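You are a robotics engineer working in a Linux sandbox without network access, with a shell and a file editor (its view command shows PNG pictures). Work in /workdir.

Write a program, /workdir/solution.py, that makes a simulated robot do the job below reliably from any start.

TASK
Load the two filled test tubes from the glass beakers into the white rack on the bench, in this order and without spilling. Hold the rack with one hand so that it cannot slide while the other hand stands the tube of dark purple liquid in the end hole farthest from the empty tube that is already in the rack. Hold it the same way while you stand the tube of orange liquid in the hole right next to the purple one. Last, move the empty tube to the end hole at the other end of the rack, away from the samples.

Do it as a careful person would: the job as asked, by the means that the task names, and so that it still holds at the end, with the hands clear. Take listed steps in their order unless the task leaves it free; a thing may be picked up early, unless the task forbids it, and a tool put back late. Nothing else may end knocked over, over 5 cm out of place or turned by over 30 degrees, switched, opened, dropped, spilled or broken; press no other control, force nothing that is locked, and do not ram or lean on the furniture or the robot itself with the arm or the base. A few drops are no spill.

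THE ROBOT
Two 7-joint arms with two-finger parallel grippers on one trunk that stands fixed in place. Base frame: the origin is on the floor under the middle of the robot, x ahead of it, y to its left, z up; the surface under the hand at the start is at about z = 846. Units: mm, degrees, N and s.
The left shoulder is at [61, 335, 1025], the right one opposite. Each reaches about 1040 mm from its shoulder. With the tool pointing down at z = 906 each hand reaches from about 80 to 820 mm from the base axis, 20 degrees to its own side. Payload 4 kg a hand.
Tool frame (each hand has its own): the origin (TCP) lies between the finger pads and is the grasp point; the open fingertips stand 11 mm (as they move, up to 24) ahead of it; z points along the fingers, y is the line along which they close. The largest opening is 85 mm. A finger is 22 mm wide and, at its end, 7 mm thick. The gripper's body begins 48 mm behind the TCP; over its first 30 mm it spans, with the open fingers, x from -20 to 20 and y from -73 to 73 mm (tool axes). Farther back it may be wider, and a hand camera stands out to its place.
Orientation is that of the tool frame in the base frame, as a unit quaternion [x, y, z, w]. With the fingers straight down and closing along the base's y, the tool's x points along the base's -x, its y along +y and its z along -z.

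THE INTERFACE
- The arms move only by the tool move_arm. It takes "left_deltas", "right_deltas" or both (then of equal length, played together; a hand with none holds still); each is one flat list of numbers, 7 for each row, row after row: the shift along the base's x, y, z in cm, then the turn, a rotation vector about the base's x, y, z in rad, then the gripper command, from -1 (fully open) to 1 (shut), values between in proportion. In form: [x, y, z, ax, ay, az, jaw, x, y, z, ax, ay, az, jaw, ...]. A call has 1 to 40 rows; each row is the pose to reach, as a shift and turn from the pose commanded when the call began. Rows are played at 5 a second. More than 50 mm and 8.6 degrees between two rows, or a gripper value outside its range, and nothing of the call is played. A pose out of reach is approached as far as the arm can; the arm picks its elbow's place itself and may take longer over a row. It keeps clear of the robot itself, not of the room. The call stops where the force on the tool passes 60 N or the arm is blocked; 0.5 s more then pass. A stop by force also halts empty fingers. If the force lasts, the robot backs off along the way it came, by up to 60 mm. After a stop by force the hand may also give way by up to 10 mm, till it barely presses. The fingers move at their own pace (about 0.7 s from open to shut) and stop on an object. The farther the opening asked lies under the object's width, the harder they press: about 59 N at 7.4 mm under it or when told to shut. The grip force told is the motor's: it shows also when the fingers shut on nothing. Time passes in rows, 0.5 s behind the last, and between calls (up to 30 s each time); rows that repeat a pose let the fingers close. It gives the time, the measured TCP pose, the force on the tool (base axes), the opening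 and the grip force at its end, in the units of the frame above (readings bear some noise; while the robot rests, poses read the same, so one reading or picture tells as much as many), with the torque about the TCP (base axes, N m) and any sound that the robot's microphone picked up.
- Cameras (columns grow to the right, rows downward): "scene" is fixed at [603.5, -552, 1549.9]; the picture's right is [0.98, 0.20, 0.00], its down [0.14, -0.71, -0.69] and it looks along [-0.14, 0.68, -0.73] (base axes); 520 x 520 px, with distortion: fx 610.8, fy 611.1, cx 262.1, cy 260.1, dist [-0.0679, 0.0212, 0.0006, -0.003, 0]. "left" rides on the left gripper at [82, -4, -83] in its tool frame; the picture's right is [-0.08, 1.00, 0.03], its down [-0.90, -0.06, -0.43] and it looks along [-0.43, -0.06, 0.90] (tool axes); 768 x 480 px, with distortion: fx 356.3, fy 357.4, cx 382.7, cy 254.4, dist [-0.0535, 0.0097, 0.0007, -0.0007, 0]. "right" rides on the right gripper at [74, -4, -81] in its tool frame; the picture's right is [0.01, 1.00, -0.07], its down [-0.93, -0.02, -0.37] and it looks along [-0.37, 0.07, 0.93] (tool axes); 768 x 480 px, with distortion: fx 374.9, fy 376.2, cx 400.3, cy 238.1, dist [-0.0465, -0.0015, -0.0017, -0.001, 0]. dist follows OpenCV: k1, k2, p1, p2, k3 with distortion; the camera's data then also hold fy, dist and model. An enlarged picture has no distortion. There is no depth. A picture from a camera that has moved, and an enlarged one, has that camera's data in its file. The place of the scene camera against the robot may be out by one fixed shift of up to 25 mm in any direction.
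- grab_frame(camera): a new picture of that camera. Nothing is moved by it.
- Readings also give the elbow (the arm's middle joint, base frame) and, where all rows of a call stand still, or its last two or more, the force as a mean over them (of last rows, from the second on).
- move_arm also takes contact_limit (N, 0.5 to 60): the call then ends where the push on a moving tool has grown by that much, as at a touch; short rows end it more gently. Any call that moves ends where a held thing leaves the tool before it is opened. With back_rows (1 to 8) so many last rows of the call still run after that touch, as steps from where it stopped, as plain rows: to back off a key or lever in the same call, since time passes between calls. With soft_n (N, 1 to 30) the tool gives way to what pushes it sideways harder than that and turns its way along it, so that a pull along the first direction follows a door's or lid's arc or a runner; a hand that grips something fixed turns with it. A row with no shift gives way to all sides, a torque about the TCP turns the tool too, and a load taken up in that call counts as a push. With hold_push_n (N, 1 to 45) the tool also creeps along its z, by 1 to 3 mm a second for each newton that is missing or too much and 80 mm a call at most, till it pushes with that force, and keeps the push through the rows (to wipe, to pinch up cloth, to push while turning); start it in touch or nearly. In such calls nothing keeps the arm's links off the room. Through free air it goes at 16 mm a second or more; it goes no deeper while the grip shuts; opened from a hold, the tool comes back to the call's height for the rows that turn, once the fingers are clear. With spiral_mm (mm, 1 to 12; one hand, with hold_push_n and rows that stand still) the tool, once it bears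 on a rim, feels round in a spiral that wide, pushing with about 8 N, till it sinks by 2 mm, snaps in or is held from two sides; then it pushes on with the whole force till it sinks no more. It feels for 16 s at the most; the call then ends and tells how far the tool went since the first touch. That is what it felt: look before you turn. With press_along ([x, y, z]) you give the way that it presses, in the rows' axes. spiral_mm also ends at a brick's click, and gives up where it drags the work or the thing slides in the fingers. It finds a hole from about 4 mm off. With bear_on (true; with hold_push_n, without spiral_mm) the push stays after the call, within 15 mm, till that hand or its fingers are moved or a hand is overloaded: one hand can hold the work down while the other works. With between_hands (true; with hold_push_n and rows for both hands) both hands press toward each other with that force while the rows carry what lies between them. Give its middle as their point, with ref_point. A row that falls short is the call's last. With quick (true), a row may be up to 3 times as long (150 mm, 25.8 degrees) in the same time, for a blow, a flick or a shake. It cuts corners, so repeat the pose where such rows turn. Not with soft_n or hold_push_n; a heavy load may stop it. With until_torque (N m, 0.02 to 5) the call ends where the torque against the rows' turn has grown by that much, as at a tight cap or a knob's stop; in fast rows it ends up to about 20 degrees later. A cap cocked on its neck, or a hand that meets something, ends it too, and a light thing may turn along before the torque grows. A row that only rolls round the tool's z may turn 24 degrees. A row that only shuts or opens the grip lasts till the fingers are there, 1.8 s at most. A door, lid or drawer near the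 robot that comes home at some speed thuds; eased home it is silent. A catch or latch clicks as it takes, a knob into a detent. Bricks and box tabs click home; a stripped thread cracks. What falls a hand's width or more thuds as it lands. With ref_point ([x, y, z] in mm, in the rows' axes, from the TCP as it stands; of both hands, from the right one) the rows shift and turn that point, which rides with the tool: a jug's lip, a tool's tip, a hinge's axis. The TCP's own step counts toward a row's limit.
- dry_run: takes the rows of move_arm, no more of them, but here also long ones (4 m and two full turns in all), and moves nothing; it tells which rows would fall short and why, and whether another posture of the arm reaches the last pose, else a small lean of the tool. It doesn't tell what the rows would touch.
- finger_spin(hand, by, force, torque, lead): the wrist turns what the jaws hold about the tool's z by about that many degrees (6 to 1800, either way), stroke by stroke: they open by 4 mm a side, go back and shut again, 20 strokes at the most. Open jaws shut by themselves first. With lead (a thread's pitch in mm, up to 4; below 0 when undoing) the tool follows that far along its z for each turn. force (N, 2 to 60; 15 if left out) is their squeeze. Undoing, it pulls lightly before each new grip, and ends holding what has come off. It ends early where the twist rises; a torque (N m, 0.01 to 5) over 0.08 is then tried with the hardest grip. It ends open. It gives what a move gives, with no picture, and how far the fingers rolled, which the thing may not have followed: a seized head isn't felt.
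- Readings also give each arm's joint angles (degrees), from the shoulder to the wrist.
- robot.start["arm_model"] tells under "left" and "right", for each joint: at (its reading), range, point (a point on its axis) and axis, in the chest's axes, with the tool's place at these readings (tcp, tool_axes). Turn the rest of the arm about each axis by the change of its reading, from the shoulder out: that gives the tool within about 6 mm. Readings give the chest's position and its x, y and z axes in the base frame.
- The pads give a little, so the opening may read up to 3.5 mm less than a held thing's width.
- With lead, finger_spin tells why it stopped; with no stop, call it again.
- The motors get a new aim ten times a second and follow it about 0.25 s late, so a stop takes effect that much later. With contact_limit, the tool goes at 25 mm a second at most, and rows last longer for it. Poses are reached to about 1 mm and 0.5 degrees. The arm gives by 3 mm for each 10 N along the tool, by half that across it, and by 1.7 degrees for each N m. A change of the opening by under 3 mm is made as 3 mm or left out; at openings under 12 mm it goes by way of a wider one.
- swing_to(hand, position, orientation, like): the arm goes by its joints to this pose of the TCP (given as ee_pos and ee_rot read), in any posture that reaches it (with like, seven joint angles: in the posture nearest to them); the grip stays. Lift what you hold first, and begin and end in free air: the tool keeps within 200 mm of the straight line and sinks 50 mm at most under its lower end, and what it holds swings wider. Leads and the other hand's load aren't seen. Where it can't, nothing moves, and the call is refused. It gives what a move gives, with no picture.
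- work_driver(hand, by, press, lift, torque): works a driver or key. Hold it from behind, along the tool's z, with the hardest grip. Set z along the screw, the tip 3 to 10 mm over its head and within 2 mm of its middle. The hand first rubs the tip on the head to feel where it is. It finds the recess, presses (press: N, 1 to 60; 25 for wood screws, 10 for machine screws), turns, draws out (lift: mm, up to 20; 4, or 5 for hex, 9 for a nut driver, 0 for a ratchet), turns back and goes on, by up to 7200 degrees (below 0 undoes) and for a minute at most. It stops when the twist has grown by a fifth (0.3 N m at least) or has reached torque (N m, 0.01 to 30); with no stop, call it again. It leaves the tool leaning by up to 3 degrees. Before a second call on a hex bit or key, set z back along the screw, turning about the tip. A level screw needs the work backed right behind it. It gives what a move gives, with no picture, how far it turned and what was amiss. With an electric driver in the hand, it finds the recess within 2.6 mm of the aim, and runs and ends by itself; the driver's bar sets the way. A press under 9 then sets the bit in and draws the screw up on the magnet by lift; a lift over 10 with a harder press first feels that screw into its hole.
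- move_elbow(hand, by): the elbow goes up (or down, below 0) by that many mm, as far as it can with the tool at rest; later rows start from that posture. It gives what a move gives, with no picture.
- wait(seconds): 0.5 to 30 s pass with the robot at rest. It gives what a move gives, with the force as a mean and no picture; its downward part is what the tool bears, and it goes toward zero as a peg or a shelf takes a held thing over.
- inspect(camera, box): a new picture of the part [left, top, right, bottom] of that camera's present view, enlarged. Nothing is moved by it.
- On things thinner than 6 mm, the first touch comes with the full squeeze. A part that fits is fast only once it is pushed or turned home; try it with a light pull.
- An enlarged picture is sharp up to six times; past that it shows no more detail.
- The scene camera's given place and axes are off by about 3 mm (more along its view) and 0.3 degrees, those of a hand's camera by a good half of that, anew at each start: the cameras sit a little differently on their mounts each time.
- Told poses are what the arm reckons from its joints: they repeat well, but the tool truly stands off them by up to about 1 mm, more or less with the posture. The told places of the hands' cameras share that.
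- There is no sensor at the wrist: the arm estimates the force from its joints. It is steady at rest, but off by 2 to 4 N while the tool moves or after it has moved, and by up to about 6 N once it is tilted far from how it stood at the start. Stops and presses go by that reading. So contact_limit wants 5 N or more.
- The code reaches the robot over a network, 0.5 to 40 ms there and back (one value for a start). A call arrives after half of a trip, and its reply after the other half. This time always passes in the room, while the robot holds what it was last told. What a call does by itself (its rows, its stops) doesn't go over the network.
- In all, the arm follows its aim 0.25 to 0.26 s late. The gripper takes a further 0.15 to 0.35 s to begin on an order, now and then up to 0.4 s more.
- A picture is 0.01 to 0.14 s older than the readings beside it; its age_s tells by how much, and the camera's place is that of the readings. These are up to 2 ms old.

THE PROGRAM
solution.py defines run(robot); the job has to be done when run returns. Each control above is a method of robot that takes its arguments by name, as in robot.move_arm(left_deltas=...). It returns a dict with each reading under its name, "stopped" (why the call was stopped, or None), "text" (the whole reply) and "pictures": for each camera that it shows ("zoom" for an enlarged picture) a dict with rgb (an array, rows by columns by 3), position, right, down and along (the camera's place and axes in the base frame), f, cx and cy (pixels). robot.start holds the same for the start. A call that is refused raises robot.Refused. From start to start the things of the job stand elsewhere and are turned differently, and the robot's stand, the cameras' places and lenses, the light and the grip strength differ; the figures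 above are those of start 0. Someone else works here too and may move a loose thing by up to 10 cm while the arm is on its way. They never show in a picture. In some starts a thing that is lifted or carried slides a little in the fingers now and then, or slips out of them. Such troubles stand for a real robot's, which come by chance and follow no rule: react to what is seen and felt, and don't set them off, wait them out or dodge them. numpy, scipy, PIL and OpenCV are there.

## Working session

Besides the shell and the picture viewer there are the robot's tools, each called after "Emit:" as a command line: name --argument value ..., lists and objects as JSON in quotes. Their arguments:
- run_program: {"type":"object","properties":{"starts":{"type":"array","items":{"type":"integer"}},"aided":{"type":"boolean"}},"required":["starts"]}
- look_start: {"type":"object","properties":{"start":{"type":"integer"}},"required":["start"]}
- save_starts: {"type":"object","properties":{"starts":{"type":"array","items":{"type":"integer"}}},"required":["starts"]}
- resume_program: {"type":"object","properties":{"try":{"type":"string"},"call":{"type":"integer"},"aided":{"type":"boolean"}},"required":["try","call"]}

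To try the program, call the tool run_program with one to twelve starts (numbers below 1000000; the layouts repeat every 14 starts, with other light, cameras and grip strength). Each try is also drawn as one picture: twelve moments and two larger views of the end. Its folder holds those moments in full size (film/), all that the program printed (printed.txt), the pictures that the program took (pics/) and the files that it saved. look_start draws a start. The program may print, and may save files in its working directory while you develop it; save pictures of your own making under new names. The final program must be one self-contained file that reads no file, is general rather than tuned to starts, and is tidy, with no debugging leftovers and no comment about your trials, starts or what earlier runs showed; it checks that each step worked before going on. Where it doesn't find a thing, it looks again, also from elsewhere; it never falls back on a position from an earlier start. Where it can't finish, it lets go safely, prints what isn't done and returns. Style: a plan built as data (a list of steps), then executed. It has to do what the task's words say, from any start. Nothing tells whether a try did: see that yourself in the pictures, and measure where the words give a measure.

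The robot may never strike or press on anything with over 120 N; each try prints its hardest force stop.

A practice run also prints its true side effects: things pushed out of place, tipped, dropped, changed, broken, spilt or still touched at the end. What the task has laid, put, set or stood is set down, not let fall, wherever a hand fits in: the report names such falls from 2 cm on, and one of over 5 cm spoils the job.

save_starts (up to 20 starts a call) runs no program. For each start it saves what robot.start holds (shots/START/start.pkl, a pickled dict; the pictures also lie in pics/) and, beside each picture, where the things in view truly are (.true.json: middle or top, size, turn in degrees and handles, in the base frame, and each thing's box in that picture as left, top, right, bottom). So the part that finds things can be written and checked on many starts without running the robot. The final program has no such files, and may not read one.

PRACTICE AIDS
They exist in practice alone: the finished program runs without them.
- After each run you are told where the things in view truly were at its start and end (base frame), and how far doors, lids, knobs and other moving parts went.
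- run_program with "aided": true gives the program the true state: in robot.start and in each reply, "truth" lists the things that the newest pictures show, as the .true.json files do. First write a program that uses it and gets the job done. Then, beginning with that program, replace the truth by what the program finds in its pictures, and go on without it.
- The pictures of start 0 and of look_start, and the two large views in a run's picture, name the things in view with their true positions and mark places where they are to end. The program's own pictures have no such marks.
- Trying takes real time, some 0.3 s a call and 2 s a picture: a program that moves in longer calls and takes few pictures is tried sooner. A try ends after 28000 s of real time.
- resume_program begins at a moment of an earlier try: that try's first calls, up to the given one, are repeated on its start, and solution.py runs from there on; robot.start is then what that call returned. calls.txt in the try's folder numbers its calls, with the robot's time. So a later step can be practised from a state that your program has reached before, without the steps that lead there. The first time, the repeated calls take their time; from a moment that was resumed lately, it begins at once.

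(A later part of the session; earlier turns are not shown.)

View /tmp/ends2.png

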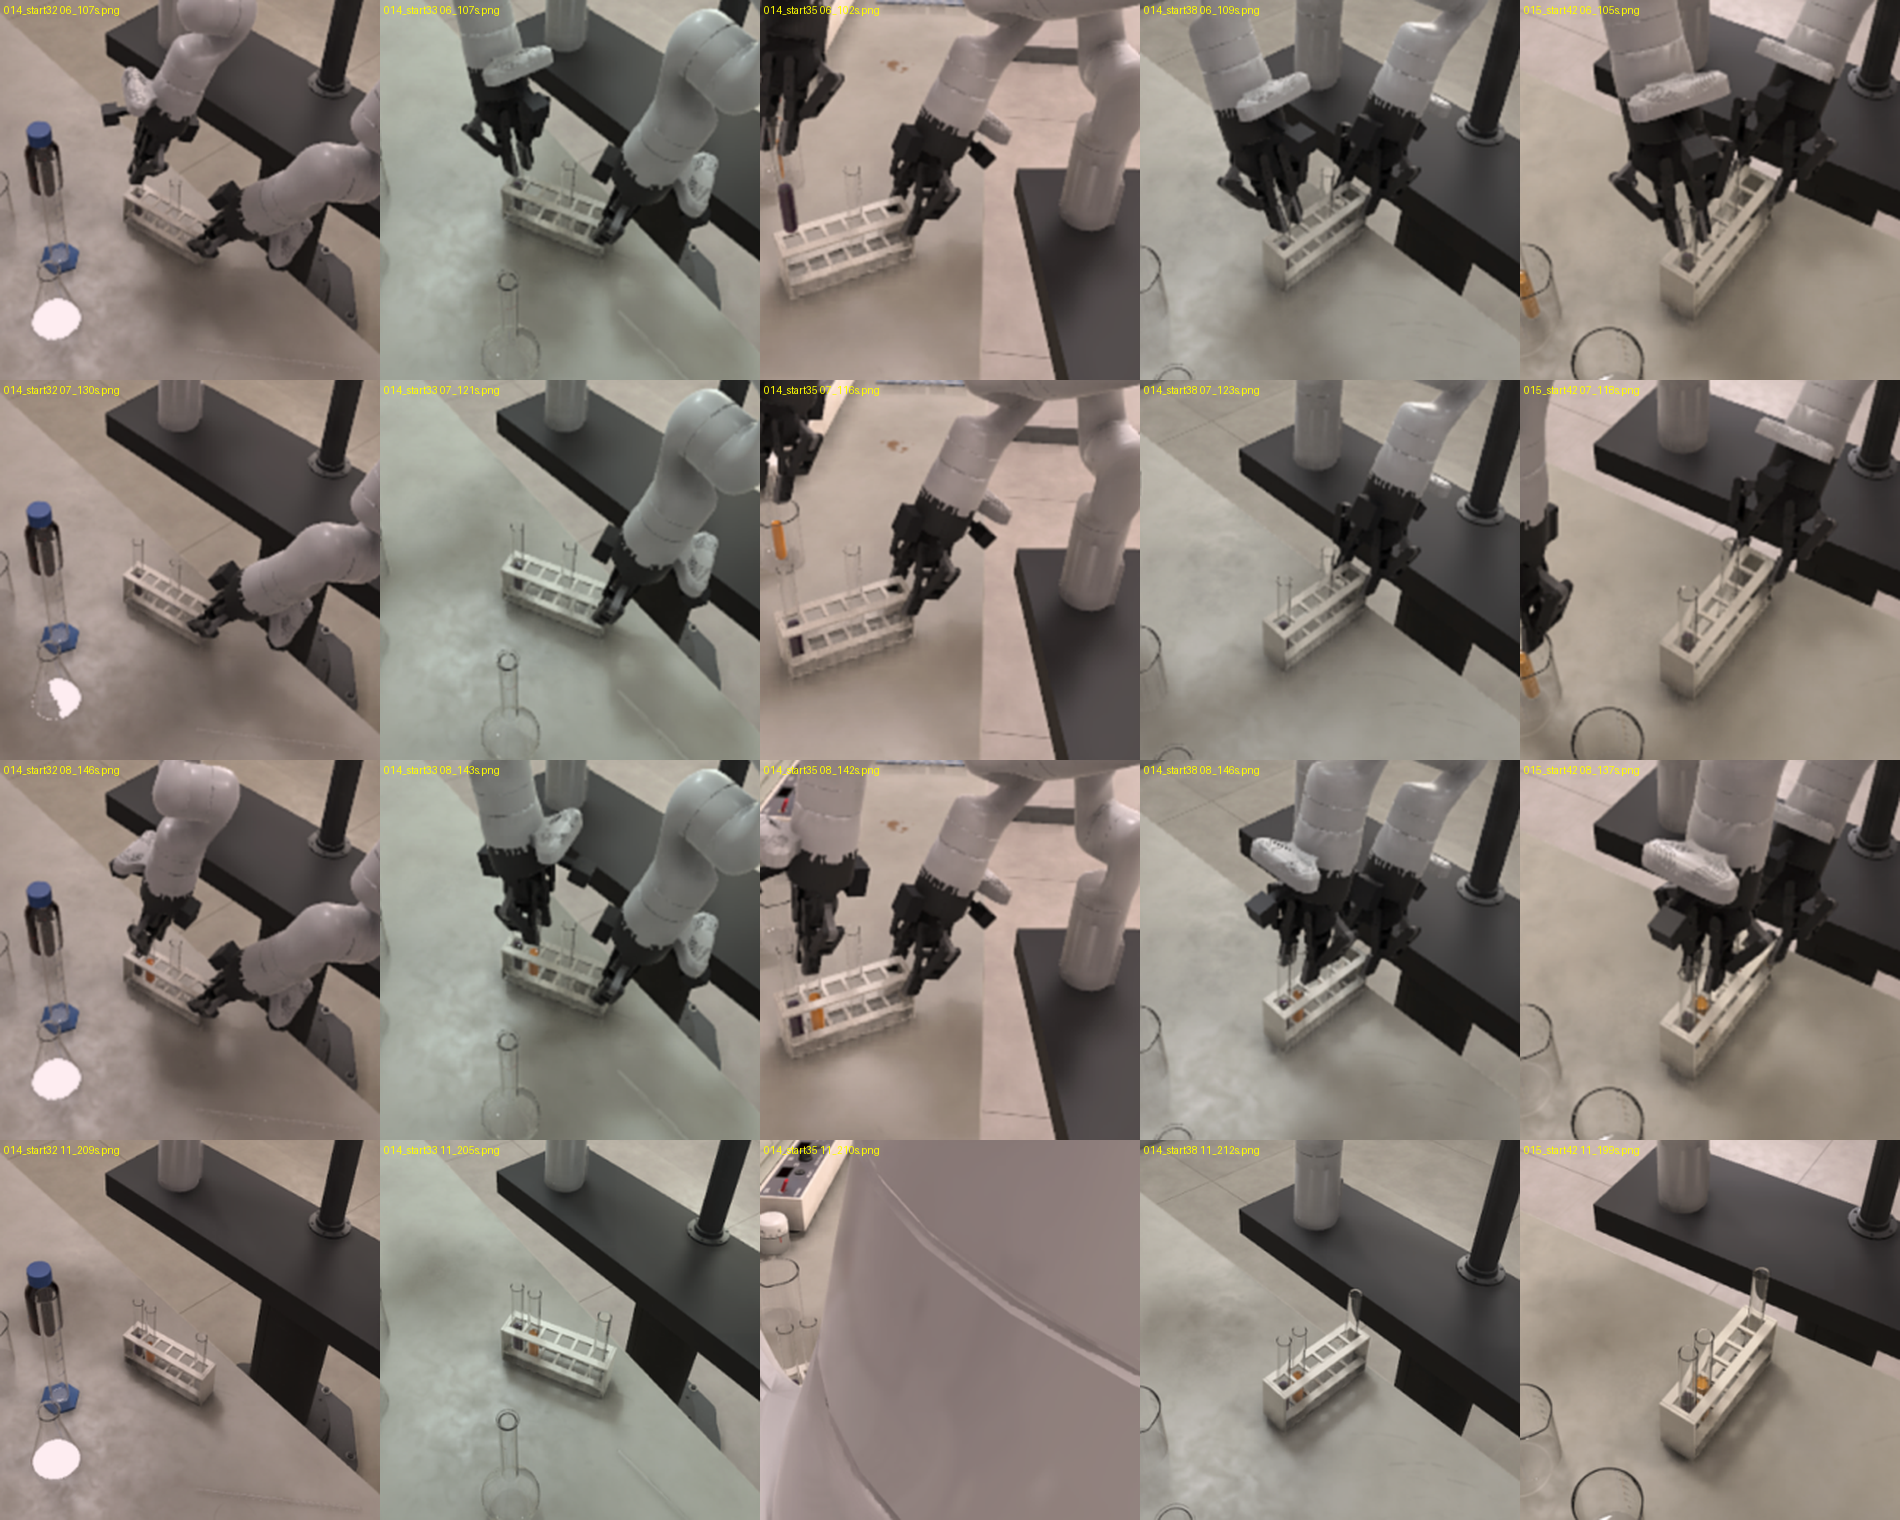

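Emit:
run_program --starts '[1201,4818,20333,57094,130561,248402,371775,502918,640123,777310,861947,993004]'

```text
start 1201: the program ran to its end; ended at 218 s after 119 calls; force stops 0; side effects: none; picture: runs/016_start1201/film.png
truly, at the start (base frame, mm): test tube rack middle [376.0, 160.0, 891.0], turned -98.0 degrees; test tube middle [648.0, 17.0, 935.0], turned -84.0 degrees; first rack hole top [386.0, 229.0, 855.0], turned -98.0 degrees; test tube middle [630.0, -125.0, 935.0], turned -84.0 degrees; second rack hole top [382.0, 202.0, 855.0], turned -98.0 degrees; test tube middle [374.0, 146.0, 936.0], turned -98.0 degrees; sixth rack hole top [366.0, 91.0, 855.0], turned -98.0 degrees; cap middle [562.0, -267.0, 989.0], turned -43.0 degrees; lab beaker middle [630.0, -123.0, 898.0], turned -84.0 degrees; lab bottle middle [562.0, -267.0, 924.0], turned -43.0 degrees; lab beaker middle [648.0, 19.0, 898.0], turned -84.0 degrees; conical flask middle [674.0, 161.0, 923.0], turned -109.0 degrees
truly, at the end (base frame, mm): test tube rack middle [377.0, 160.0, 891.0], turned -98.0 degrees; test tube middle [386.0, 229.0, 936.0], turned -75.0 degrees; first rack hole top [387.0, 229.0, 855.0], turned -98.0 degrees; test tube middle [383.0, 200.0, 936.0], turned -67.0 degrees; second rack hole top [383.0, 202.0, 855.0], turned -98.0 degrees; test tube middle [366.0, 91.0, 936.0], turned -96.0 degrees; sixth rack hole top [367.0, 91.0, 855.0], turned -98.0 degrees; cap middle [562.0, -267.0, 989.0], turned -43.0 degrees; lab bottle middle [562.0, -267.0, 924.0], turned -43.0 degrees; sample bottle middle [636.0, 596.0, 934.0], turned -48.0 degrees; stirring rod middle [318.0, 638.0, 854.0], turned -51.0 degrees; sample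 bottle middle [574.0, 692.0, 934.0], turned -134.0 degrees
truly, parts that move: distiller power switch turns from 0 (shut) to 50 (open) degrees: -0 at the start, -0 to -0 on the way, -0 at the end; first heat key slides from 0 (shut) to 2 (open) mm: -0 at the start, -0 to -0 on the way, -0 at the end; dial turns from 0 (shut) to 355 (open) degrees: 0 at the start, 0 to 0 on the way, 0 at the end; burette stopcock turns from 0 (shut) to 90 (open) degrees: 0 at the start, 0 to 0 on the way, 0 at the end
The rack is loaded.

start 4818: the program ran to its end; ended at 214 s after 112 calls; force stops 0; side effects: none; picture: runs/016_start4818/film.png
truly, at the start (base frame, mm): test tube rack middle [403.0, 45.0, 892.0], turned -1.0 degrees; test tube middle [660.0, -32.0, 935.0], turned -83.0 degrees; first rack hole top [334.0, 45.0, 856.0], turned -1.0 degrees; test tube middle [645.0, -173.0, 935.0], turned -83.0 degrees; second rack hole top [361.0, 45.0, 856.0], turned -1.0 degrees; test tube middle [417.0, 45.0, 936.0], turned -1.0 degrees; sixth rack hole top [472.0, 44.0, 856.0], turned -1.0 degrees; cap middle [583.0, -376.0, 988.0], turned -22.0 degrees; conical flask middle [612.0, 180.0, 923.0], turned -21.0 degrees; lab bottle middle [583.0, -376.0, 924.0], turned -22.0 degrees; lab beaker middle [644.0, -171.0, 899.0], turned -83.0 degrees; stirring rod middle [354.0, 502.0, 856.0], turned -58.0 degrees; lab beaker middle [659.0, -30.0, 899.0], turned -83.0 degrees; bottle cap middle [612.0, 551.0, 1005.0], turned -110.0 degrees; dial middle [731.0, -264.0, 904.0], turned to 0.0 degrees (shut 0.0, open 355.0); cap middle [779.0, 78.0, 988.0], turned -83.0 degrees
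truly, at the end (base frame, mm): test tube rack middle [403.0, 45.0, 892.0], turned -1.0 degrees; test tube middle [332.0, 46.0, 936.0], turned -84.0 degrees; first rack hole top [334.0, 46.0, 856.0], turned -1.0 degrees; test tube middle [360.0, 45.0, 936.0], turned -84.0 degrees; second rack hole top [362.0, 45.0, 856.0], turned -1.0 degrees; test tube middle [472.0, 43.0, 936.0], turned -2.0 degrees; sixth rack hole top [472.0, 44.0, 856.0], turned -1.0 degrees; cap middle [583.0, -376.0, 988.0], turned -22.0 degrees; bottle cap middle [612.0, 551.0, 1005.0], turned -110.0 degrees; lab bottle middle [583.0, -376.0, 924.0], turned -22.0 degrees; stirring rod middle [354.0, 502.0, 856.0], turned -58.0 degrees; bottle cap middle [587.0, 647.0, 1005.0], turned -140.0 degrees; sample bottle middle [612.0, 551.0, 931.0], turned -110.0 degrees; sample bottle middle [587.0, 647.0, 931.0], turned -140.0 degrees; conical flask middle [612.0, 180.0, 923.0], turned -21.0 degrees
truly, parts that move: dial turns from 0 (shut) to 355 (open) degrees: 0 at the start, 0 to 0 on the way, 0 at the end; distiller power switch turns from 0 (shut) to 50 (open) degrees: -0 at the start, -0 to -0 on the way, -0 at the end; burette stopcock turns from 0 (shut) to 90 (open) degrees: 0 at the start, 0 to 0 on the way, 0 at the end
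The rack is loaded.

start 20333: the program ran to its end; ended at 209 s after 116 calls; force stops 0; side effects: none; picture: runs/016_start20333/film.png
truly, at the start (base frame, mm): test tube rack middle [437.0, 81.0, 812.0], turned 117.0 degrees; test tube middle [633.0, -154.0, 852.0], turned -96.0 degrees; first rack hole top [465.0, 24.0, 779.0], turned 117.0 degrees; test tube middle [591.0, -277.0, 852.0], turned -96.0 degrees; second rack hole top [453.0, 47.0, 779.0], turned 117.0 degrees; test tube middle [431.0, 92.0, 852.0], turned 117.0 degrees; sixth rack hole top [408.0, 137.0, 779.0], turned 117.0 degrees; measuring flask middle [612.0, 203.0, 878.0], turned 168.0 degrees; lab beaker middle [592.0, -275.0, 819.0], turned -96.0 degrees; lab beaker middle [633.0, -153.0, 819.0], turned -96.0 degrees; stirring rod middle [456.0, 358.0, 779.0], turned -89.0 degrees; cap middle [754.0, -242.0, 900.0], turned 126.0 degrees; conical flask middle [696.0, -40.0, 846.0], turned -124.0 degrees; bottle cap middle [717.0, 361.0, 913.0], turned -78.0 degrees; dial middle [663.0, -382.0, 823.0], turned to 0.0 degrees (shut 0.0, open 355.0); lab bottle middle [754.0, -242.0, 841.0], turned 126.0 degrees
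truly, at the end (base frame, mm): test tube rack middle [436.0, 82.0, 812.0], turned 116.0 degrees; test tube middle [464.0, 26.0, 852.0], turned -99.0 degrees; first rack hole top [464.0, 25.0, 779.0], turned 116.0 degrees; test tube middle [454.0, 47.0, 852.0], turned -99.0 degrees; second rack hole top [453.0, 48.0, 779.0], turned 116.0 degrees; test tube middle [410.0, 139.0, 852.0], turned 112.0 degrees; sixth rack hole top [409.0, 139.0, 779.0], turned 116.0 degrees; stirring rod middle [456.0, 358.0, 779.0], turned -89.0 degrees; distiller power switch middle [633.0, -548.0, 866.0], turned to -0.0 degrees (shut 0.0, open 50.0); lab beaker middle [592.0, -275.0, 819.0], turned -96.0 degrees; dial middle [663.0, -382.0, 823.0], turned to 0.0 degrees (shut 0.0, open 355.0); measuring flask middle [612.0, 203.0, 878.0], turned 168.0 degrees; sample bottle middle [683.0, 456.0, 846.0], turned -130.0 degrees; conical flask middle [516.0, 657.0, 846.0], turned -96.0 degrees; first heat key middle [621.0, -629.0, 855.0], slid to -0.0 (shut 0.0, open 1.0); kitchen timer middle [663.0, -382.0, 792.0], turned -103.0 degrees
truly, parts that move: dial turns from 0 (shut) to 355 (open) degrees: 0 at the start, 0 to 0 on the way, 0 at the end; distiller power switch turns from 0 (shut) to 50 (open) degrees: -0 at the start, -0 to -0 on the way, -0 at the end; first heat key slides from 0 (shut) to 1 (open) mm: -0 at the start, -0 to -0 on the way, -0 at the end; burette stopcock turns from 0 (shut) to 90 (open) degrees: 0 at the start, 0 to 0 on the way, 0 at the end
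The rack is loaded.

start 57094: the program ran to its end; ended at 206 s after 109 calls; force stops 0; side effects: none; picture: runs/016_start57094/film.png
truly, at the start (base frame, mm): test tube rack middle [403.0, 45.0, 892.0], turned -1.0 degrees; test tube middle [660.0, -32.0, 935.0], turned -83.0 degrees; first rack hole top [334.0, 45.0, 856.0], turned -1.0 degrees; test tube middle [645.0, -173.0, 935.0], turned -83.0 degrees; second rack hole top [361.0, 45.0, 856.0], turned -1.0 degrees; test tube middle [417.0, 45.0, 936.0], turned -1.0 degrees; sixth rack hole top [472.0, 44.0, 856.0], turned -1.0 degrees; cap middle [583.0, -376.0, 988.0], turned -22.0 degrees; conical flask middle [612.0, 180.0, 923.0], turned -21.0 degrees; lab bottle middle [583.0, -376.0, 924.0], turned -22.0 degrees; lab beaker middle [645.0, -171.0, 899.0], turned -83.0 degrees
truly, at the end (base frame, mm): test tube rack middle [403.0, 45.0, 892.0], turned -1.0 degrees; test tube middle [334.0, 46.0, 936.0], turned -72.0 degrees; first rack hole top [334.0, 46.0, 856.0], turned -1.0 degrees; test tube middle [361.0, 47.0, 936.0], turned -73.0 degrees; second rack hole top [362.0, 45.0, 856.0], turned -1.0 degrees; test tube middle [472.0, 44.0, 936.0], turned -2.0 degrees; sixth rack hole top [472.0, 44.0, 856.0], turned -1.0 degrees; cap middle [583.0, -376.0, 988.0], turned -22.0 degrees; lab bottle middle [583.0, -376.0, 924.0], turned -22.0 degrees; stirring rod middle [354.0, 503.0, 856.0], turned -58.0 degrees; sample bottle middle [612.0, 551.0, 931.0], turned -110.0 degrees; conical flask middle [612.0, 180.0, 923.0], turned -21.0 degrees; distiller power switch middle [753.0, -452.0, 951.0], turned to -0.0 degrees (shut 0.0, open 50.0)
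truly, parts that move: distiller power switch turns from 0 (shut) to 50 (open) degrees: -0 at the start, -0 to -0 on the way, -0 at the end; dial turns from 0 (shut) to 355 (open) degrees: 0 at the start, 0 to 0 on the way, 0 at the end; burette stopcock turns from 0 (shut) to 90 (open) degrees: 0 at the start, 0 to 0 on the way, 0 at the end
The rack is loaded.

start 130561: the program ran to its end; ended at 215 s after 119 calls; force stops 0; side effects: none; picture: runs/016_start130561/film.png
truly, at the start (base frame, mm): test tube rack middle [376.0, 160.0, 891.0], turned -98.0 degrees; test tube middle [648.0, 17.0, 935.0], turned -84.0 degrees; first rack hole top [386.0, 229.0, 855.0], turned -98.0 degrees; test tube middle [630.0, -125.0, 935.0], turned -84.0 degrees; second rack hole top [382.0, 202.0, 855.0], turned -98.0 degrees; test tube middle [374.0, 146.0, 936.0], turned -98.0 degrees; sixth rack hole top [366.0, 91.0, 855.0], turned -98.0 degrees; cap middle [562.0, -267.0, 989.0], turned -43.0 degrees; lab bottle middle [562.0, -267.0, 924.0], turned -43.0 degrees; lab beaker middle [630.0, -123.0, 898.0], turned -84.0 degrees; lab beaker middle [648.0, 19.0, 898.0], turned -84.0 degrees; dial middle [716.0, -209.0, 899.0], turned to 0.0 degrees (shut 0.0, open 355.0); conical flask middle [674.0, 161.0, 923.0], turned -109.0 degrees; bottle cap middle [636.0, 596.0, 1013.0], turned -48.0 degrees
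truly, at the end (base frame, mm): test tube rack middle [376.0, 161.0, 891.0], turned -98.0 degrees; test tube middle [385.0, 231.0, 936.0], turned -77.0 degrees; first rack hole top [386.0, 230.0, 855.0], turned -98.0 degrees; test tube middle [381.0, 202.0, 936.0], turned -63.0 degrees; second rack hole top [382.0, 202.0, 855.0], turned -98.0 degrees; test tube middle [365.0, 91.0, 936.0], turned -92.0 degrees; sixth rack hole top [366.0, 91.0, 855.0], turned -98.0 degrees; cap middle [562.0, -267.0, 989.0], turned -43.0 degrees; lab bottle middle [562.0, -267.0, 924.0], turned -43.0 degrees; sample bottle middle [636.0, 596.0, 934.0], turned -48.0 degrees; stirring rod middle [318.0, 638.0, 854.0], turned -51.0 degrees; sample bottle middle [574.0, 692.0, 934.0], turned -134.0 degrees
truly, parts that move: dial turns from 0 (shut) to 355 (open) degrees: 0 at the start, 0 to 0 on the way, 0 at the end; distiller power switch turns from 0 (shut) to 50 (open) degrees: -0 at the start, -0 to -0 on the way, -0 at the end; first heat key slides from 0 (shut) to 2 (open) mm: -0 at the start, -0 to -0 on the way, -0 at the end; burette stopcock turns from 0 (shut) to 90 (open) degrees: 0 at the start, 0 to 0 on the way, 0 at the end
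The rack is loaded.

start 248402: the program ran to its end; ended at 217 s after 119 calls; force stops 0; side effects: none; picture: runs/016_start248402/film.png
truly, at the start (base frame, mm): test tube rack middle [479.0, -27.0, 886.0], turned 176.0 degrees; test tube middle [691.0, -35.0, 929.0], turned -90.0 degrees; first rack hole top [548.0, -32.0, 850.0], turned 176.0 degrees; test tube middle [658.0, -172.0, 929.0], turned -90.0 degrees; second rack hole top [520.0, -30.0, 850.0], turned 176.0 degrees; test tube middle [465.0, -26.0, 929.0], turned 176.0 degrees; sixth rack hole top [411.0, -22.0, 850.0], turned 176.0 degrees; cap middle [566.0, -355.0, 982.0], turned -26.0 degrees; conical flask middle [641.0, 180.0, 918.0], turned -36.0 degrees; lab bottle middle [566.0, -355.0, 918.0], turned -26.0 degrees; lab beaker middle [658.0, -170.0, 893.0], turned -90.0 degrees; lab beaker middle [691.0, -33.0, 893.0], turned -90.0 degrees; dial middle [730.0, -359.0, 898.0], turned to 0.0 degrees (shut 0.0, open 355.0); kitchen timer middle [730.0, -359.0, 865.0], turned -151.0 degrees
truly, at the end (base frame, mm): test tube rack middle [479.0, -28.0, 886.0], turned 176.0 degrees; test tube middle [547.0, -33.0, 929.0], turned -95.0 degrees; first rack hole top [547.0, -33.0, 850.0], turned 176.0 degrees; test tube middle [521.0, -30.0, 929.0], turned -95.0 degrees; second rack hole top [520.0, -31.0, 850.0], turned 176.0 degrees; test tube middle [411.0, -22.0, 929.0], turned 172.0 degrees; sixth rack hole top [411.0, -23.0, 850.0], turned 176.0 degrees; cap middle [566.0, -355.0, 982.0], turned -26.0 degrees; lab bottle middle [566.0, -355.0, 918.0], turned -26.0 degrees; conical flask middle [641.0, 180.0, 918.0], turned -36.0 degrees
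truly, parts that move: dial turns from 0 (shut) to 355 (open) degrees: 0 at the start, 0 to 0 on the way, 0 at the end; distiller power switch turns from 0 (shut) to 50 (open) degrees: -0 at the start, -0 to -0 on the way, -0 at the end; first heat key slides from 0 (shut) to 2 (open) mm: -0 at the start, -0 to -0 on the way, -0 at the end; burette stopcock turns from 0 (shut) to 90 (open) degrees: 0 at the start, 0 to 0 on the way, 0 at the end
The rack is loaded.

start 371775: the program ran to its end; ended at 219 s after 118 calls; force stops 0; side effects: none; picture: runs/016_start371775/film.png
truly, at the start (base frame, mm): test tube rack middle [437.0, 81.0, 812.0], turned 117.0 degrees; test tube middle [633.0, -154.0, 852.0], turned -96.0 degrees; first rack hole top [465.0, 24.0, 779.0], turned 117.0 degrees; test tube middle [591.0, -277.0, 852.0], turned -96.0 degrees; second rack hole top [453.0, 47.0, 779.0], turned 117.0 degrees; test tube middle [431.0, 92.0, 852.0], turned 117.0 degrees; sixth rack hole top [408.0, 137.0, 779.0], turned 117.0 degrees; measuring flask middle [612.0, 203.0, 878.0], turned 168.0 degrees; lab beaker middle [592.0, -276.0, 819.0], turned -96.0 degrees; lab beaker middle [633.0, -153.0, 819.0], turned -96.0 degrees; stirring rod middle [456.0, 358.0, 779.0], turned -89.0 degrees; cap middle [754.0, -242.0, 900.0], turned 126.0 degrees; dial middle [663.0, -382.0, 823.0], turned to 0.0 degrees (shut 0.0, open 355.0); conical flask middle [696.0, -40.0, 846.0], turned -124.0 degrees; kitchen timer middle [663.0, -382.0, 792.0], turned -103.0 degrees; lab bottle middle [754.0, -242.0, 841.0], turned 126.0 degrees
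truly, at the end (base frame, mm): test tube rack middle [436.0, 81.0, 812.0], turned 117.0 degrees; test tube middle [464.0, 25.0, 852.0], turned -99.0 degrees; first rack hole top [464.0, 25.0, 779.0], turned 117.0 degrees; test tube middle [453.0, 46.0, 852.0], turned -99.0 degrees; second rack hole top [453.0, 47.0, 779.0], turned 117.0 degrees; test tube middle [407.0, 140.0, 852.0], turned 111.0 degrees; sixth rack hole top [408.0, 137.0, 779.0], turned 117.0 degrees; stirring rod middle [456.0, 358.0, 779.0], turned -89.0 degrees; lab beaker middle [592.0, -275.0, 819.0], turned -96.0 degrees; dial middle [663.0, -382.0, 823.0], turned to 0.0 degrees (shut 0.0, open 355.0); measuring flask middle [612.0, 203.0, 878.0], turned 168.0 degrees; sample bottle middle [683.0, 456.0, 846.0], turned -130.0 degrees; conical flask middle [516.0, 657.0, 846.0], turned -96.0 degrees; first heat key middle [621.0, -629.0, 855.0], slid to -0.0 (shut 0.0, open 1.0); kitchen timer middle [663.0, -382.0, 792.0], turned -103.0 degrees; sample bottle middle [717.0, 361.0, 846.0], turned -78.0 degrees
truly, parts that move: dial turns from 0 (shut) to 355 (open) degrees: 0 at the start, 0 to 0 on the way, 0 at the end; distiller power switch turns from 0 (shut) to 50 (open) degrees: -0 at the start, -0 to -0 on the way, -0 at the end; first heat key slides from 0 (shut) to 1 (open) mm: -0 at the start, -0 to -0 on the way, -0 at the end; burette stopcock turns from 0 (shut) to 90 (open) degrees: 0 at the start, 0 to 0 on the way, 0 at the end
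The rack is loaded.

start 502918: the program ran to its end; ended at 214 s after 114 calls; force stops 0; side effects: none; picture: runs/016_start502918/film.png
truly, at the start (base frame, mm): test tube rack middle [393.0, 21.0, 811.0], turned -179.0 degrees; test tube middle [631.0, -58.0, 851.0], turned -89.0 degrees; first rack hole top [456.0, 22.0, 779.0], turned -179.0 degrees; test tube middle [604.0, -184.0, 851.0], turned -89.0 degrees; second rack hole top [431.0, 21.0, 779.0], turned -179.0 degrees; test tube middle [381.0, 20.0, 851.0], turned -179.0 degrees; sixth rack hole top [331.0, 19.0, 779.0], turned -179.0 degrees; lab beaker middle [604.0, -182.0, 818.0], turned -89.0 degrees; dial middle [662.0, -349.0, 823.0], turned to 0.0 degrees (shut 0.0, open 355.0); kitchen timer middle [662.0, -349.0, 792.0], turned -116.0 degrees; lab beaker middle [631.0, -56.0, 818.0], turned -89.0 degrees; distiller power switch middle [676.0, -447.0, 865.0], turned to -0.0 degrees (shut 0.0, open 50.0); conical flask middle [676.0, 121.0, 844.0], turned -69.0 degrees; marker middle [712.0, -234.0, 782.0], turned 45.0 degrees; bottle cap middle [639.0, 454.0, 912.0], turned -31.0 degrees; marker cap middle [747.0, -269.0, 782.0], turned 45.0 degrees
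truly, at the end (base frame, mm): test tube rack middle [393.0, 20.0, 811.0], turned -179.0 degrees; test tube middle [456.0, 21.0, 851.0], turned -78.0 degrees; first rack hole top [456.0, 22.0, 779.0], turned -179.0 degrees; test tube middle [431.0, 21.0, 851.0], turned -88.0 degrees; second rack hole top [431.0, 21.0, 779.0], turned -179.0 degrees; test tube middle [332.0, 20.0, 851.0], turned -177.0 degrees; sixth rack hole top [331.0, 19.0, 779.0], turned -179.0 degrees; bottle cap middle [623.0, 550.0, 912.0], turned -83.0 degrees; stirring rod middle [390.0, 445.0, 778.0], turned -62.0 degrees; sample bottle middle [639.0, 454.0, 846.0], turned -31.0 degrees; sample bottle middle [623.0, 550.0, 846.0], turned -83.0 degrees; dial middle [662.0, -349.0, 823.0], turned to 0.0 degrees (shut 0.0, open 355.0); bottle cap middle [645.0, 656.0, 912.0], turned -79.0 degrees; kitchen timer middle [662.0, -349.0, 792.0], turned -116.0 degrees; lab beaker middle [604.0, -182.0, 818.0], turned -89.0 degrees
truly, parts that move: dial turns from 0 (shut) to 355 (open) degrees: 0 at the start, 0 to 0 on the way, 0 at the end; distiller power switch turns from 0 (shut) to 50 (open) degrees: -0 at the start, -0 to -0 on the way, -0 at the end; first heat key slides from 0 (shut) to 1 (open) mm: -0 at the start, -0 to -0 on the way, -0 at the end; stop volume dial turns from 0 (shut) to 120 (open) degrees: 0 at the start, 0 to 0 on the way, 0 at the end; burette stopcock turns from 0 (shut) to 90 (open) degrees: 0 at the start, 0 to 0 on the way, 0 at the end; stirrer plate stir dial turns from 0 (shut) to 180 (open) degrees: 0 at the start, 0 to 0 on the way, 0 at the end; right glassware cupboard door turns from 0 (shut) to 108 (open) degrees: 0 at the start, 0 to 0 on the way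, 0 at the end
The rack is loaded.

start 640123: the program ran to its end; ended at 218 s after 121 calls; force stops 0; side effects: none; picture: runs/016_start640123/film.png
truly, at the start (base frame, mm): test tube rack middle [443.0, 152.0, 776.0], turned 32.0 degrees; test tube middle [695.0, -15.0, 814.0], turned -89.0 degrees; first rack hole top [392.0, 120.0, 745.0], turned 32.0 degrees; test tube middle [670.0, -136.0, 814.0], turned -89.0 degrees; second rack hole top [412.0, 133.0, 745.0], turned 32.0 degrees; test tube middle [453.0, 159.0, 814.0], turned 32.0 degrees; sixth rack hole top [494.0, 185.0, 745.0], turned 32.0 degrees; bottle cap middle [706.0, 476.0, 881.0], turned -101.0 degrees; stirring rod middle [407.0, 490.0, 744.0], turned -98.0 degrees; lab beaker middle [670.0, -135.0, 785.0], turned -89.0 degrees; wash bottle middle [711.0, 243.0, 832.0], turned -118.0 degrees; bottle cap middle [676.0, 577.0, 881.0], turned -90.0 degrees; lab beaker middle [695.0, -14.0, 785.0], turned -89.0 degrees; sample bottle middle [706.0, 476.0, 813.0], turned -101.0 degrees; conical flask middle [663.0, 94.0, 806.0], turned -98.0 degrees; dial middle [756.0, -226.0, 784.0], turned to 0.0 degrees (shut 0.0, open 355.0)
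truly, at the end (base frame, mm): test tube rack middle [443.0, 153.0, 776.0], turned 33.0 degrees; test tube middle [391.0, 121.0, 814.0], turned -86.0 degrees; first rack hole top [392.0, 120.0, 745.0], turned 33.0 degrees; test tube middle [411.0, 133.0, 814.0], turned -85.0 degrees; second rack hole top [412.0, 133.0, 745.0], turned 33.0 degrees; test tube middle [494.0, 185.0, 814.0], turned 35.0 degrees; sixth rack hole top [494.0, 185.0, 745.0], turned 33.0 degrees; stirring rod middle [407.0, 490.0, 744.0], turned -98.0 degrees; bottle cap middle [706.0, 476.0, 881.0], turned -101.0 degrees; bottle cap middle [676.0, 577.0, 881.0], turned -90.0 degrees; sample bottle middle [706.0, 476.0, 813.0], turned -101.0 degrees; sample bottle middle [676.0, 577.0, 813.0], turned -90.0 degrees
truly, parts that move: dial turns from 0 (shut) to 355 (open) degrees: 0 at the start, 0 to 0 on the way, 0 at the end; first heat key slides from 0 (shut) to 1 (open) mm: -0 at the start, -0 to -0 on the way, -0 at the end; distiller power switch turns from 0 (shut) to 50 (open) degrees: -0 at the start, -0 to -0 on the way, -0 at the end; stop volume dial turns from 0 (shut) to 120 (open) degrees: 0 at the start, 0 to 0 on the way, 0 at the end; burette stopcock turns from 0 (shut) to 90 (open) degrees: 0 at the start, 0 to 0 on the way, 0 at the end
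The rack is loaded.

start 777310: the program ran to its end; ended at 215 s after 118 calls; force stops 0; side effects: none; picture: runs/016_start777310/film.png
truly, at the start (base frame, mm): test tube rack middle [403.0, 45.0, 892.0], turned -1.0 degrees; test tube middle [660.0, -32.0, 935.0], turned -83.0 degrees; first rack hole top [334.0, 45.0, 856.0], turned -1.0 degrees; test tube middle [645.0, -173.0, 935.0], turned -83.0 degrees; second rack hole top [361.0, 45.0, 856.0], turned -1.0 degrees; test tube middle [417.0, 45.0, 936.0], turned -1.0 degrees; sixth rack hole top [472.0, 44.0, 856.0], turned -1.0 degrees; conical flask middle [612.0, 180.0, 923.0], turned -21.0 degrees; cap middle [583.0, -376.0, 988.0], turned -22.0 degrees; lab beaker middle [645.0, -171.0, 899.0], turned -83.0 degrees; lab beaker middle [659.0, -30.0, 899.0], turned -83.0 degrees; lab bottle middle [583.0, -376.0, 924.0], turned -22.0 degrees
truly, at the end (base frame, mm): test tube rack middle [403.0, 45.0, 892.0], turned -1.0 degrees; test tube middle [335.0, 46.0, 936.0], turned -83.0 degrees; first rack hole top [334.0, 46.0, 856.0], turned -1.0 degrees; test tube middle [361.0, 45.0, 936.0], turned -81.0 degrees; second rack hole top [362.0, 46.0, 856.0], turned -1.0 degrees; test tube middle [470.0, 43.0, 936.0], turned -1.0 degrees; sixth rack hole top [472.0, 44.0, 856.0], turned -1.0 degrees; cap middle [583.0, -376.0, 988.0], turned -22.0 degrees; bottle cap middle [612.0, 551.0, 1005.0], turned -110.0 degrees; lab bottle middle [583.0, -376.0, 924.0], turned -22.0 degrees; stirring rod middle [354.0, 503.0, 856.0], turned -58.0 degrees; sample bottle middle [612.0, 551.0, 931.0], turned -110.0 degrees; sample bottle middle [587.0, 647.0, 931.0], turned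 -140.0 degrees; conical flask middle [612.0, 180.0, 923.0], turned -21.0 degrees
truly, parts that move: distiller power switch turns from 0 (shut) to 50 (open) degrees: -0 at the start, -0 to -0 on the way, -0 at the end; dial turns from 0 (shut) to 355 (open) degrees: 0 at the start, 0 to 0 on the way, 0 at the end; burette stopcock turns from 0 (shut) to 90 (open) degrees: 0 at the start, 0 to 0 on the way, 0 at the end
The rack is loaded.

start 861947: the program ran to its end; ended at 213 s after 122 calls; force stops 0; side effects: none; picture: runs/016_start861947/film.png
truly, at the start (base frame, mm): test tube rack middle [555.0, 129.0, 874.0], turned -99.0 degrees; test tube middle [644.0, -28.0, 918.0], turned -90.0 degrees; first rack hole top [566.0, 196.0, 839.0], turned -99.0 degrees; test tube middle [613.0, -165.0, 918.0], turned -90.0 degrees; second rack hole top [561.0, 169.0, 839.0], turned -99.0 degrees; test tube middle [553.0, 115.0, 918.0], turned -99.0 degrees; sixth rack hole top [544.0, 61.0, 839.0], turned -99.0 degrees; conical flask middle [696.0, 188.0, 908.0], turned -77.0 degrees; lab beaker middle [613.0, -163.0, 882.0], turned -90.0 degrees; lab beaker middle [644.0, -26.0, 882.0], turned -90.0 degrees; bottle cap middle [677.0, 533.0, 991.0], turned -110.0 degrees
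truly, at the end (base frame, mm): test tube rack middle [555.0, 129.0, 874.0], turned -99.0 degrees; test tube middle [565.0, 196.0, 918.0], turned -82.0 degrees; first rack hole top [565.0, 196.0, 839.0], turned -99.0 degrees; test tube middle [561.0, 169.0, 918.0], turned -83.0 degrees; second rack hole top [561.0, 169.0, 839.0], turned -99.0 degrees; test tube middle [544.0, 60.0, 918.0], turned -93.0 degrees; sixth rack hole top [544.0, 61.0, 839.0], turned -99.0 degrees; bottle cap middle [677.0, 533.0, 991.0], turned -110.0 degrees; dial middle [650.0, -358.0, 887.0], turned to 0.0 degrees (shut 0.0, open 355.0); stirring rod middle [363.0, 587.0, 838.0], turned -100.0 degrees; kitchen timer middle [650.0, -358.0, 854.0], turned -97.0 degrees; sample bottle middle [677.0, 533.0, 915.0], turned -110.0 degrees; lab beaker middle [613.0, -163.0, 882.0], turned -90.0 degrees
truly, parts that move: distiller power switch turns from 0 (shut) to 50 (open) degrees: -0 at the start, -0 to -0 on the way, -0 at the end; dial turns from 0 (shut) to 355 (open) degrees: 0 at the start, 0 to 0 on the way, 0 at the end; first heat key slides from 0 (shut) to 2 (open) mm: -0 at the start, -0 to -0 on the way, -0 at the end; stop volume dial turns from 0 (shut) to 120 (open) degrees: 0 at the start, 0 to 0 on the way, 0 at the end; burette stopcock turns from 0 (shut) to 90 (open) degrees: 0 at the start, 0 to 0 on the way, 0 at the end
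The rack is loaded.

start 993004: the program ran to its end; ended at 225 s after 120 calls; force stops 0; side effects: none; picture: runs/016_start993004/film.png
truly, at the start (base frame, mm): test tube rack middle [537.0, 177.0, 791.0], turned -62.0 degrees; test tube middle [690.0, -81.0, 831.0], turned -90.0 degrees; first rack hole top [508.0, 231.0, 759.0], turned -62.0 degrees; test tube middle [662.0, -205.0, 831.0], turned -90.0 degrees; second rack hole top [519.0, 209.0, 759.0], turned -62.0 degrees; test tube middle [543.0, 166.0, 831.0], turned -62.0 degrees; sixth rack hole top [566.0, 122.0, 759.0], turned -62.0 degrees; bottle cap middle [710.0, 425.0, 902.0], turned -77.0 degrees; bottle cap middle [677.0, 527.0, 902.0], turned -86.0 degrees; lab beaker middle [662.0, -203.0, 802.0], turned -90.0 degrees; lab beaker middle [690.0, -80.0, 802.0], turned -90.0 degrees; stirring rod middle [438.0, 489.0, 759.0], turned -80.0 degrees; sample bottle middle [710.0, 425.0, 831.0], turned -77.0 degrees; conical flask middle [695.0, 129.0, 819.0], turned -77.0 degrees; sample bottle middle [677.0, 527.0, 831.0], turned -86.0 degrees
truly, at the end (base frame, mm): test tube rack middle [537.0, 177.0, 791.0], turned -62.0 degrees; test tube middle [508.0, 232.0, 831.0], turned -57.0 degrees; first rack hole top [508.0, 232.0, 759.0], turned -62.0 degrees; test tube middle [520.0, 210.0, 831.0], turned -44.0 degrees; second rack hole top [519.0, 210.0, 759.0], turned -62.0 degrees; test tube middle [566.0, 121.0, 831.0], turned -70.0 degrees; sixth rack hole top [566.0, 123.0, 759.0], turned -62.0 degrees; stirring rod middle [438.0, 489.0, 759.0], turned -80.0 degrees; bottle cap middle [677.0, 527.0, 902.0], turned -86.0 degrees; bottle cap middle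 [710.0, 425.0, 902.0], turned -77.0 degrees; sample bottle middle [677.0, 527.0, 831.0], turned -86.0 degrees; distiller power switch middle [728.0, -466.0, 844.0], turned to -0.0 degrees (shut 0.0, open 50.0); sample bottle middle [710.0, 425.0, 831.0], turned -77.0 degrees; conical flask middle [499.0, 699.0, 819.0], turned -90.0 degrees
truly, parts that move: distiller power switch turns from 0 (shut) to 50 (open) degrees: -0 at the start, -0 to -0 on the way, -0 at the end; first heat key slides from 0 (shut) to 1 (open) mm: -0 at the start, -0 to -0 on the way, -0 at the end; dial turns from 0 (shut) to 355 (open) degrees: 0 at the start, 0 to 0 on the way, 0 at the end; stop volume dial turns from 0 (shut) to 120 (open) degrees: 0 at the start, 0 to 0 on the way, 0 at the end; burette stopcock turns from 0 (shut) to 90 (open) degrees: 0 at the start, 0 to 0 on the way, 0 at the end
The rack is loaded.
```

```bash
cd /workdir && for d in runs/016_*; do echo "== $d: $(cat $d/printed.txt | tr '\n' '|') $(cmp -s $d/solution.py solution.py && echo same)"; done
grep -n -i "truth\|\.pkl\|open(\|imwrite\|\.save(\|trial\|layout\|debug\|TODO" solution.py; grep -n "^import\|^from\|print(" solution.py; tail -75 solution.py
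python3 - <<'E'
from PIL import Image, ImageDraw
import glob
ds=sorted(glob.glob('runs/016_*'))+[glob.glob('runs/01[45]_start%d'%s)[0] for s in (34,39,40)]
W=Image.new('RGB',(6*320,5*320))
for i,d in enumerate(ds):
    fs=sorted(glob.glob(d+'/film/*.png'))
    for j,k in enumerate((8,11)):
        im=Image.open(fs[k]).convert('RGB').crop((190,90,490,390)).resize((320,320),Image.LANCZOS)
        ImageDraw.Draw(im).text((4,4),d.split('/')[-1]+' '+fs[k].split('/')[-1],fill=(255,255,0))
        W.paste(im,(((i%3)*2+j)*320,(i//3)*320))
W.save('/tmp/ends3.png')
E
```

```text
== runs/016_start1201: The rack is loaded.| same
== runs/016_start130561: The rack is loaded.| same
== runs/016_start20333: The rack is loaded.| same
== runs/016_start248402: The rack is loaded.| same
== runs/016_start371775: The rack is loaded.| same
== runs/016_start4818: The rack is loaded.| same
== runs/016_start502918: The rack is loaded.| same
== runs/016_start57094: The rack is loaded.| same
== runs/016_start640123: The rack is loaded.| same
== runs/016_start777310: The rack is loaded.| same
== runs/016_start861947: The rack is loaded.| same
== runs/016_start993004: The rack is loaded.| same
456:            trial = replace(rack, **dict(zip(free, before + change)))
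457:            return np.r_[((trial.place(local) - view.origin) * planes).sum(axis=1), 0.02 * change]
467:    rack = fit_rack(view, max(near, key=lambda trial: rack_evidence(view, trial)), ("x", "y", "yaw"))
475:    return max(fits, key=lambda trial: rack_evidence(view, trial) + 0.04 * (trial is fits[0]))
512:        trial, mounts = unpack(values)
516:            errors.append(0.5 * ((trial.place(local) - view.origin - shift)
7:from dataclasses import dataclass, replace
8:from functools import cached_property, lru_cache
9:from itertools import product
10:from typing import Callable
12:import cv2
13:import numpy as np
14:from scipy import ndimage
15:from scipy.optimize import least_squares
16:from scipy.spatial.transform import Rotation
1440:            print(f"Could not {step.title}: {trouble}.")
1450:            print("The rack is loaded.")
1455:    print(f"Not done: {'; '.join(left) or 'check the loaded rack and take the hands away'}.")
        free = [scene.seat(hole) for hole in range(HOLES) if hole not in scene.holes.values()]
        for goal in [scene.tubes[self.load.name], *free]:
            route = self.route_over(goal)
            if route is not None:
                self.travel(self.load.hand, route)
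                self.set_down(goal)
                return
        raise Setback(f"there is nowhere to stand the {self.load.name} tube")

    def withdraw(self):
        """After a setback: put back what is held, let go, and get the hands out of the way."""
        self.scene.mishaps.append(self.target)
        if self.load:
            self.put_back()
        if self.scene.tubes:
            self.clear_hands()


# ---------------------------------------------------------------- the plan

@dataclass(frozen=True)
class Step:
    """A step that serves a tube is left out once that tube is in its hole."""

    title: str
    action: Callable
    arguments: tuple = ()
    serves: str = ""


PLAN = [
    Step("raise the hands", Job.raise_hands),
    Step("find the rack", Job.find_rack),
    Step("find the tubes", Job.survey),
    Step("hold the rack", Job.hold_rack, serves="purple"),
    Step("pick up the purple tube", Job.pick_up, ("purple",), serves="purple"),
    Step("stand the purple tube in the far end hole", Job.stand_tube, ("purple",), serves="purple"),
    Step("keep holding the rack", Job.hold_rack, serves="orange"),
    Step("pick up the orange tube", Job.pick_up, ("orange",), serves="orange"),
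    Step("stand the orange tube next to the purple one", Job.stand_tube, ("orange",), serves="orange"),
    Step("let go of the rack", Job.clear_hands),
    Step("pick up the empty tube", Job.pick_up, ("empty",), serves="empty"),
    Step("stand the empty tube in the other end hole", Job.stand_tube, ("empty",), serves="empty"),
    Step("clear the view", Job.clear_hands),
    Step("check the loaded rack", Job.check_result),
    Step("take the hands away", Job.clear_hands),
]
RETREAT = [Step("let go and withdraw", Job.withdraw)]
ATTEMPTS = 7


def carry_out(job, steps):
    """Execute steps in their order; tells whether all of them worked."""
    for step in steps:
        if step.serves and job.scene.in_place(step.serves):
            continue
        try:
            step.action(job, *step.arguments)
        except (Setback, job.rig.robot.Refused) as trouble:
            print(f"Could not {step.title}: {trouble}.")
            return False
    return True


def run(robot):
    """Carry out the plan. After a setback, withdraw, look afresh and go on with what is left."""
    job = Job(robot)
    for _ in range(ATTEMPTS):
        if carry_out(job, PLAN):
            print("The rack is loaded.")
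            return
        if not any(carry_out(job, RETREAT) for _ in range(3)):
            break
    left = [step.title for step in PLAN if step.action is Job.stand_tube and not job.scene.in_place(step.serves)]
    print(f"Not done: {'; '.join(left) or 'check the loaded rack and take the hands away'}.")
```

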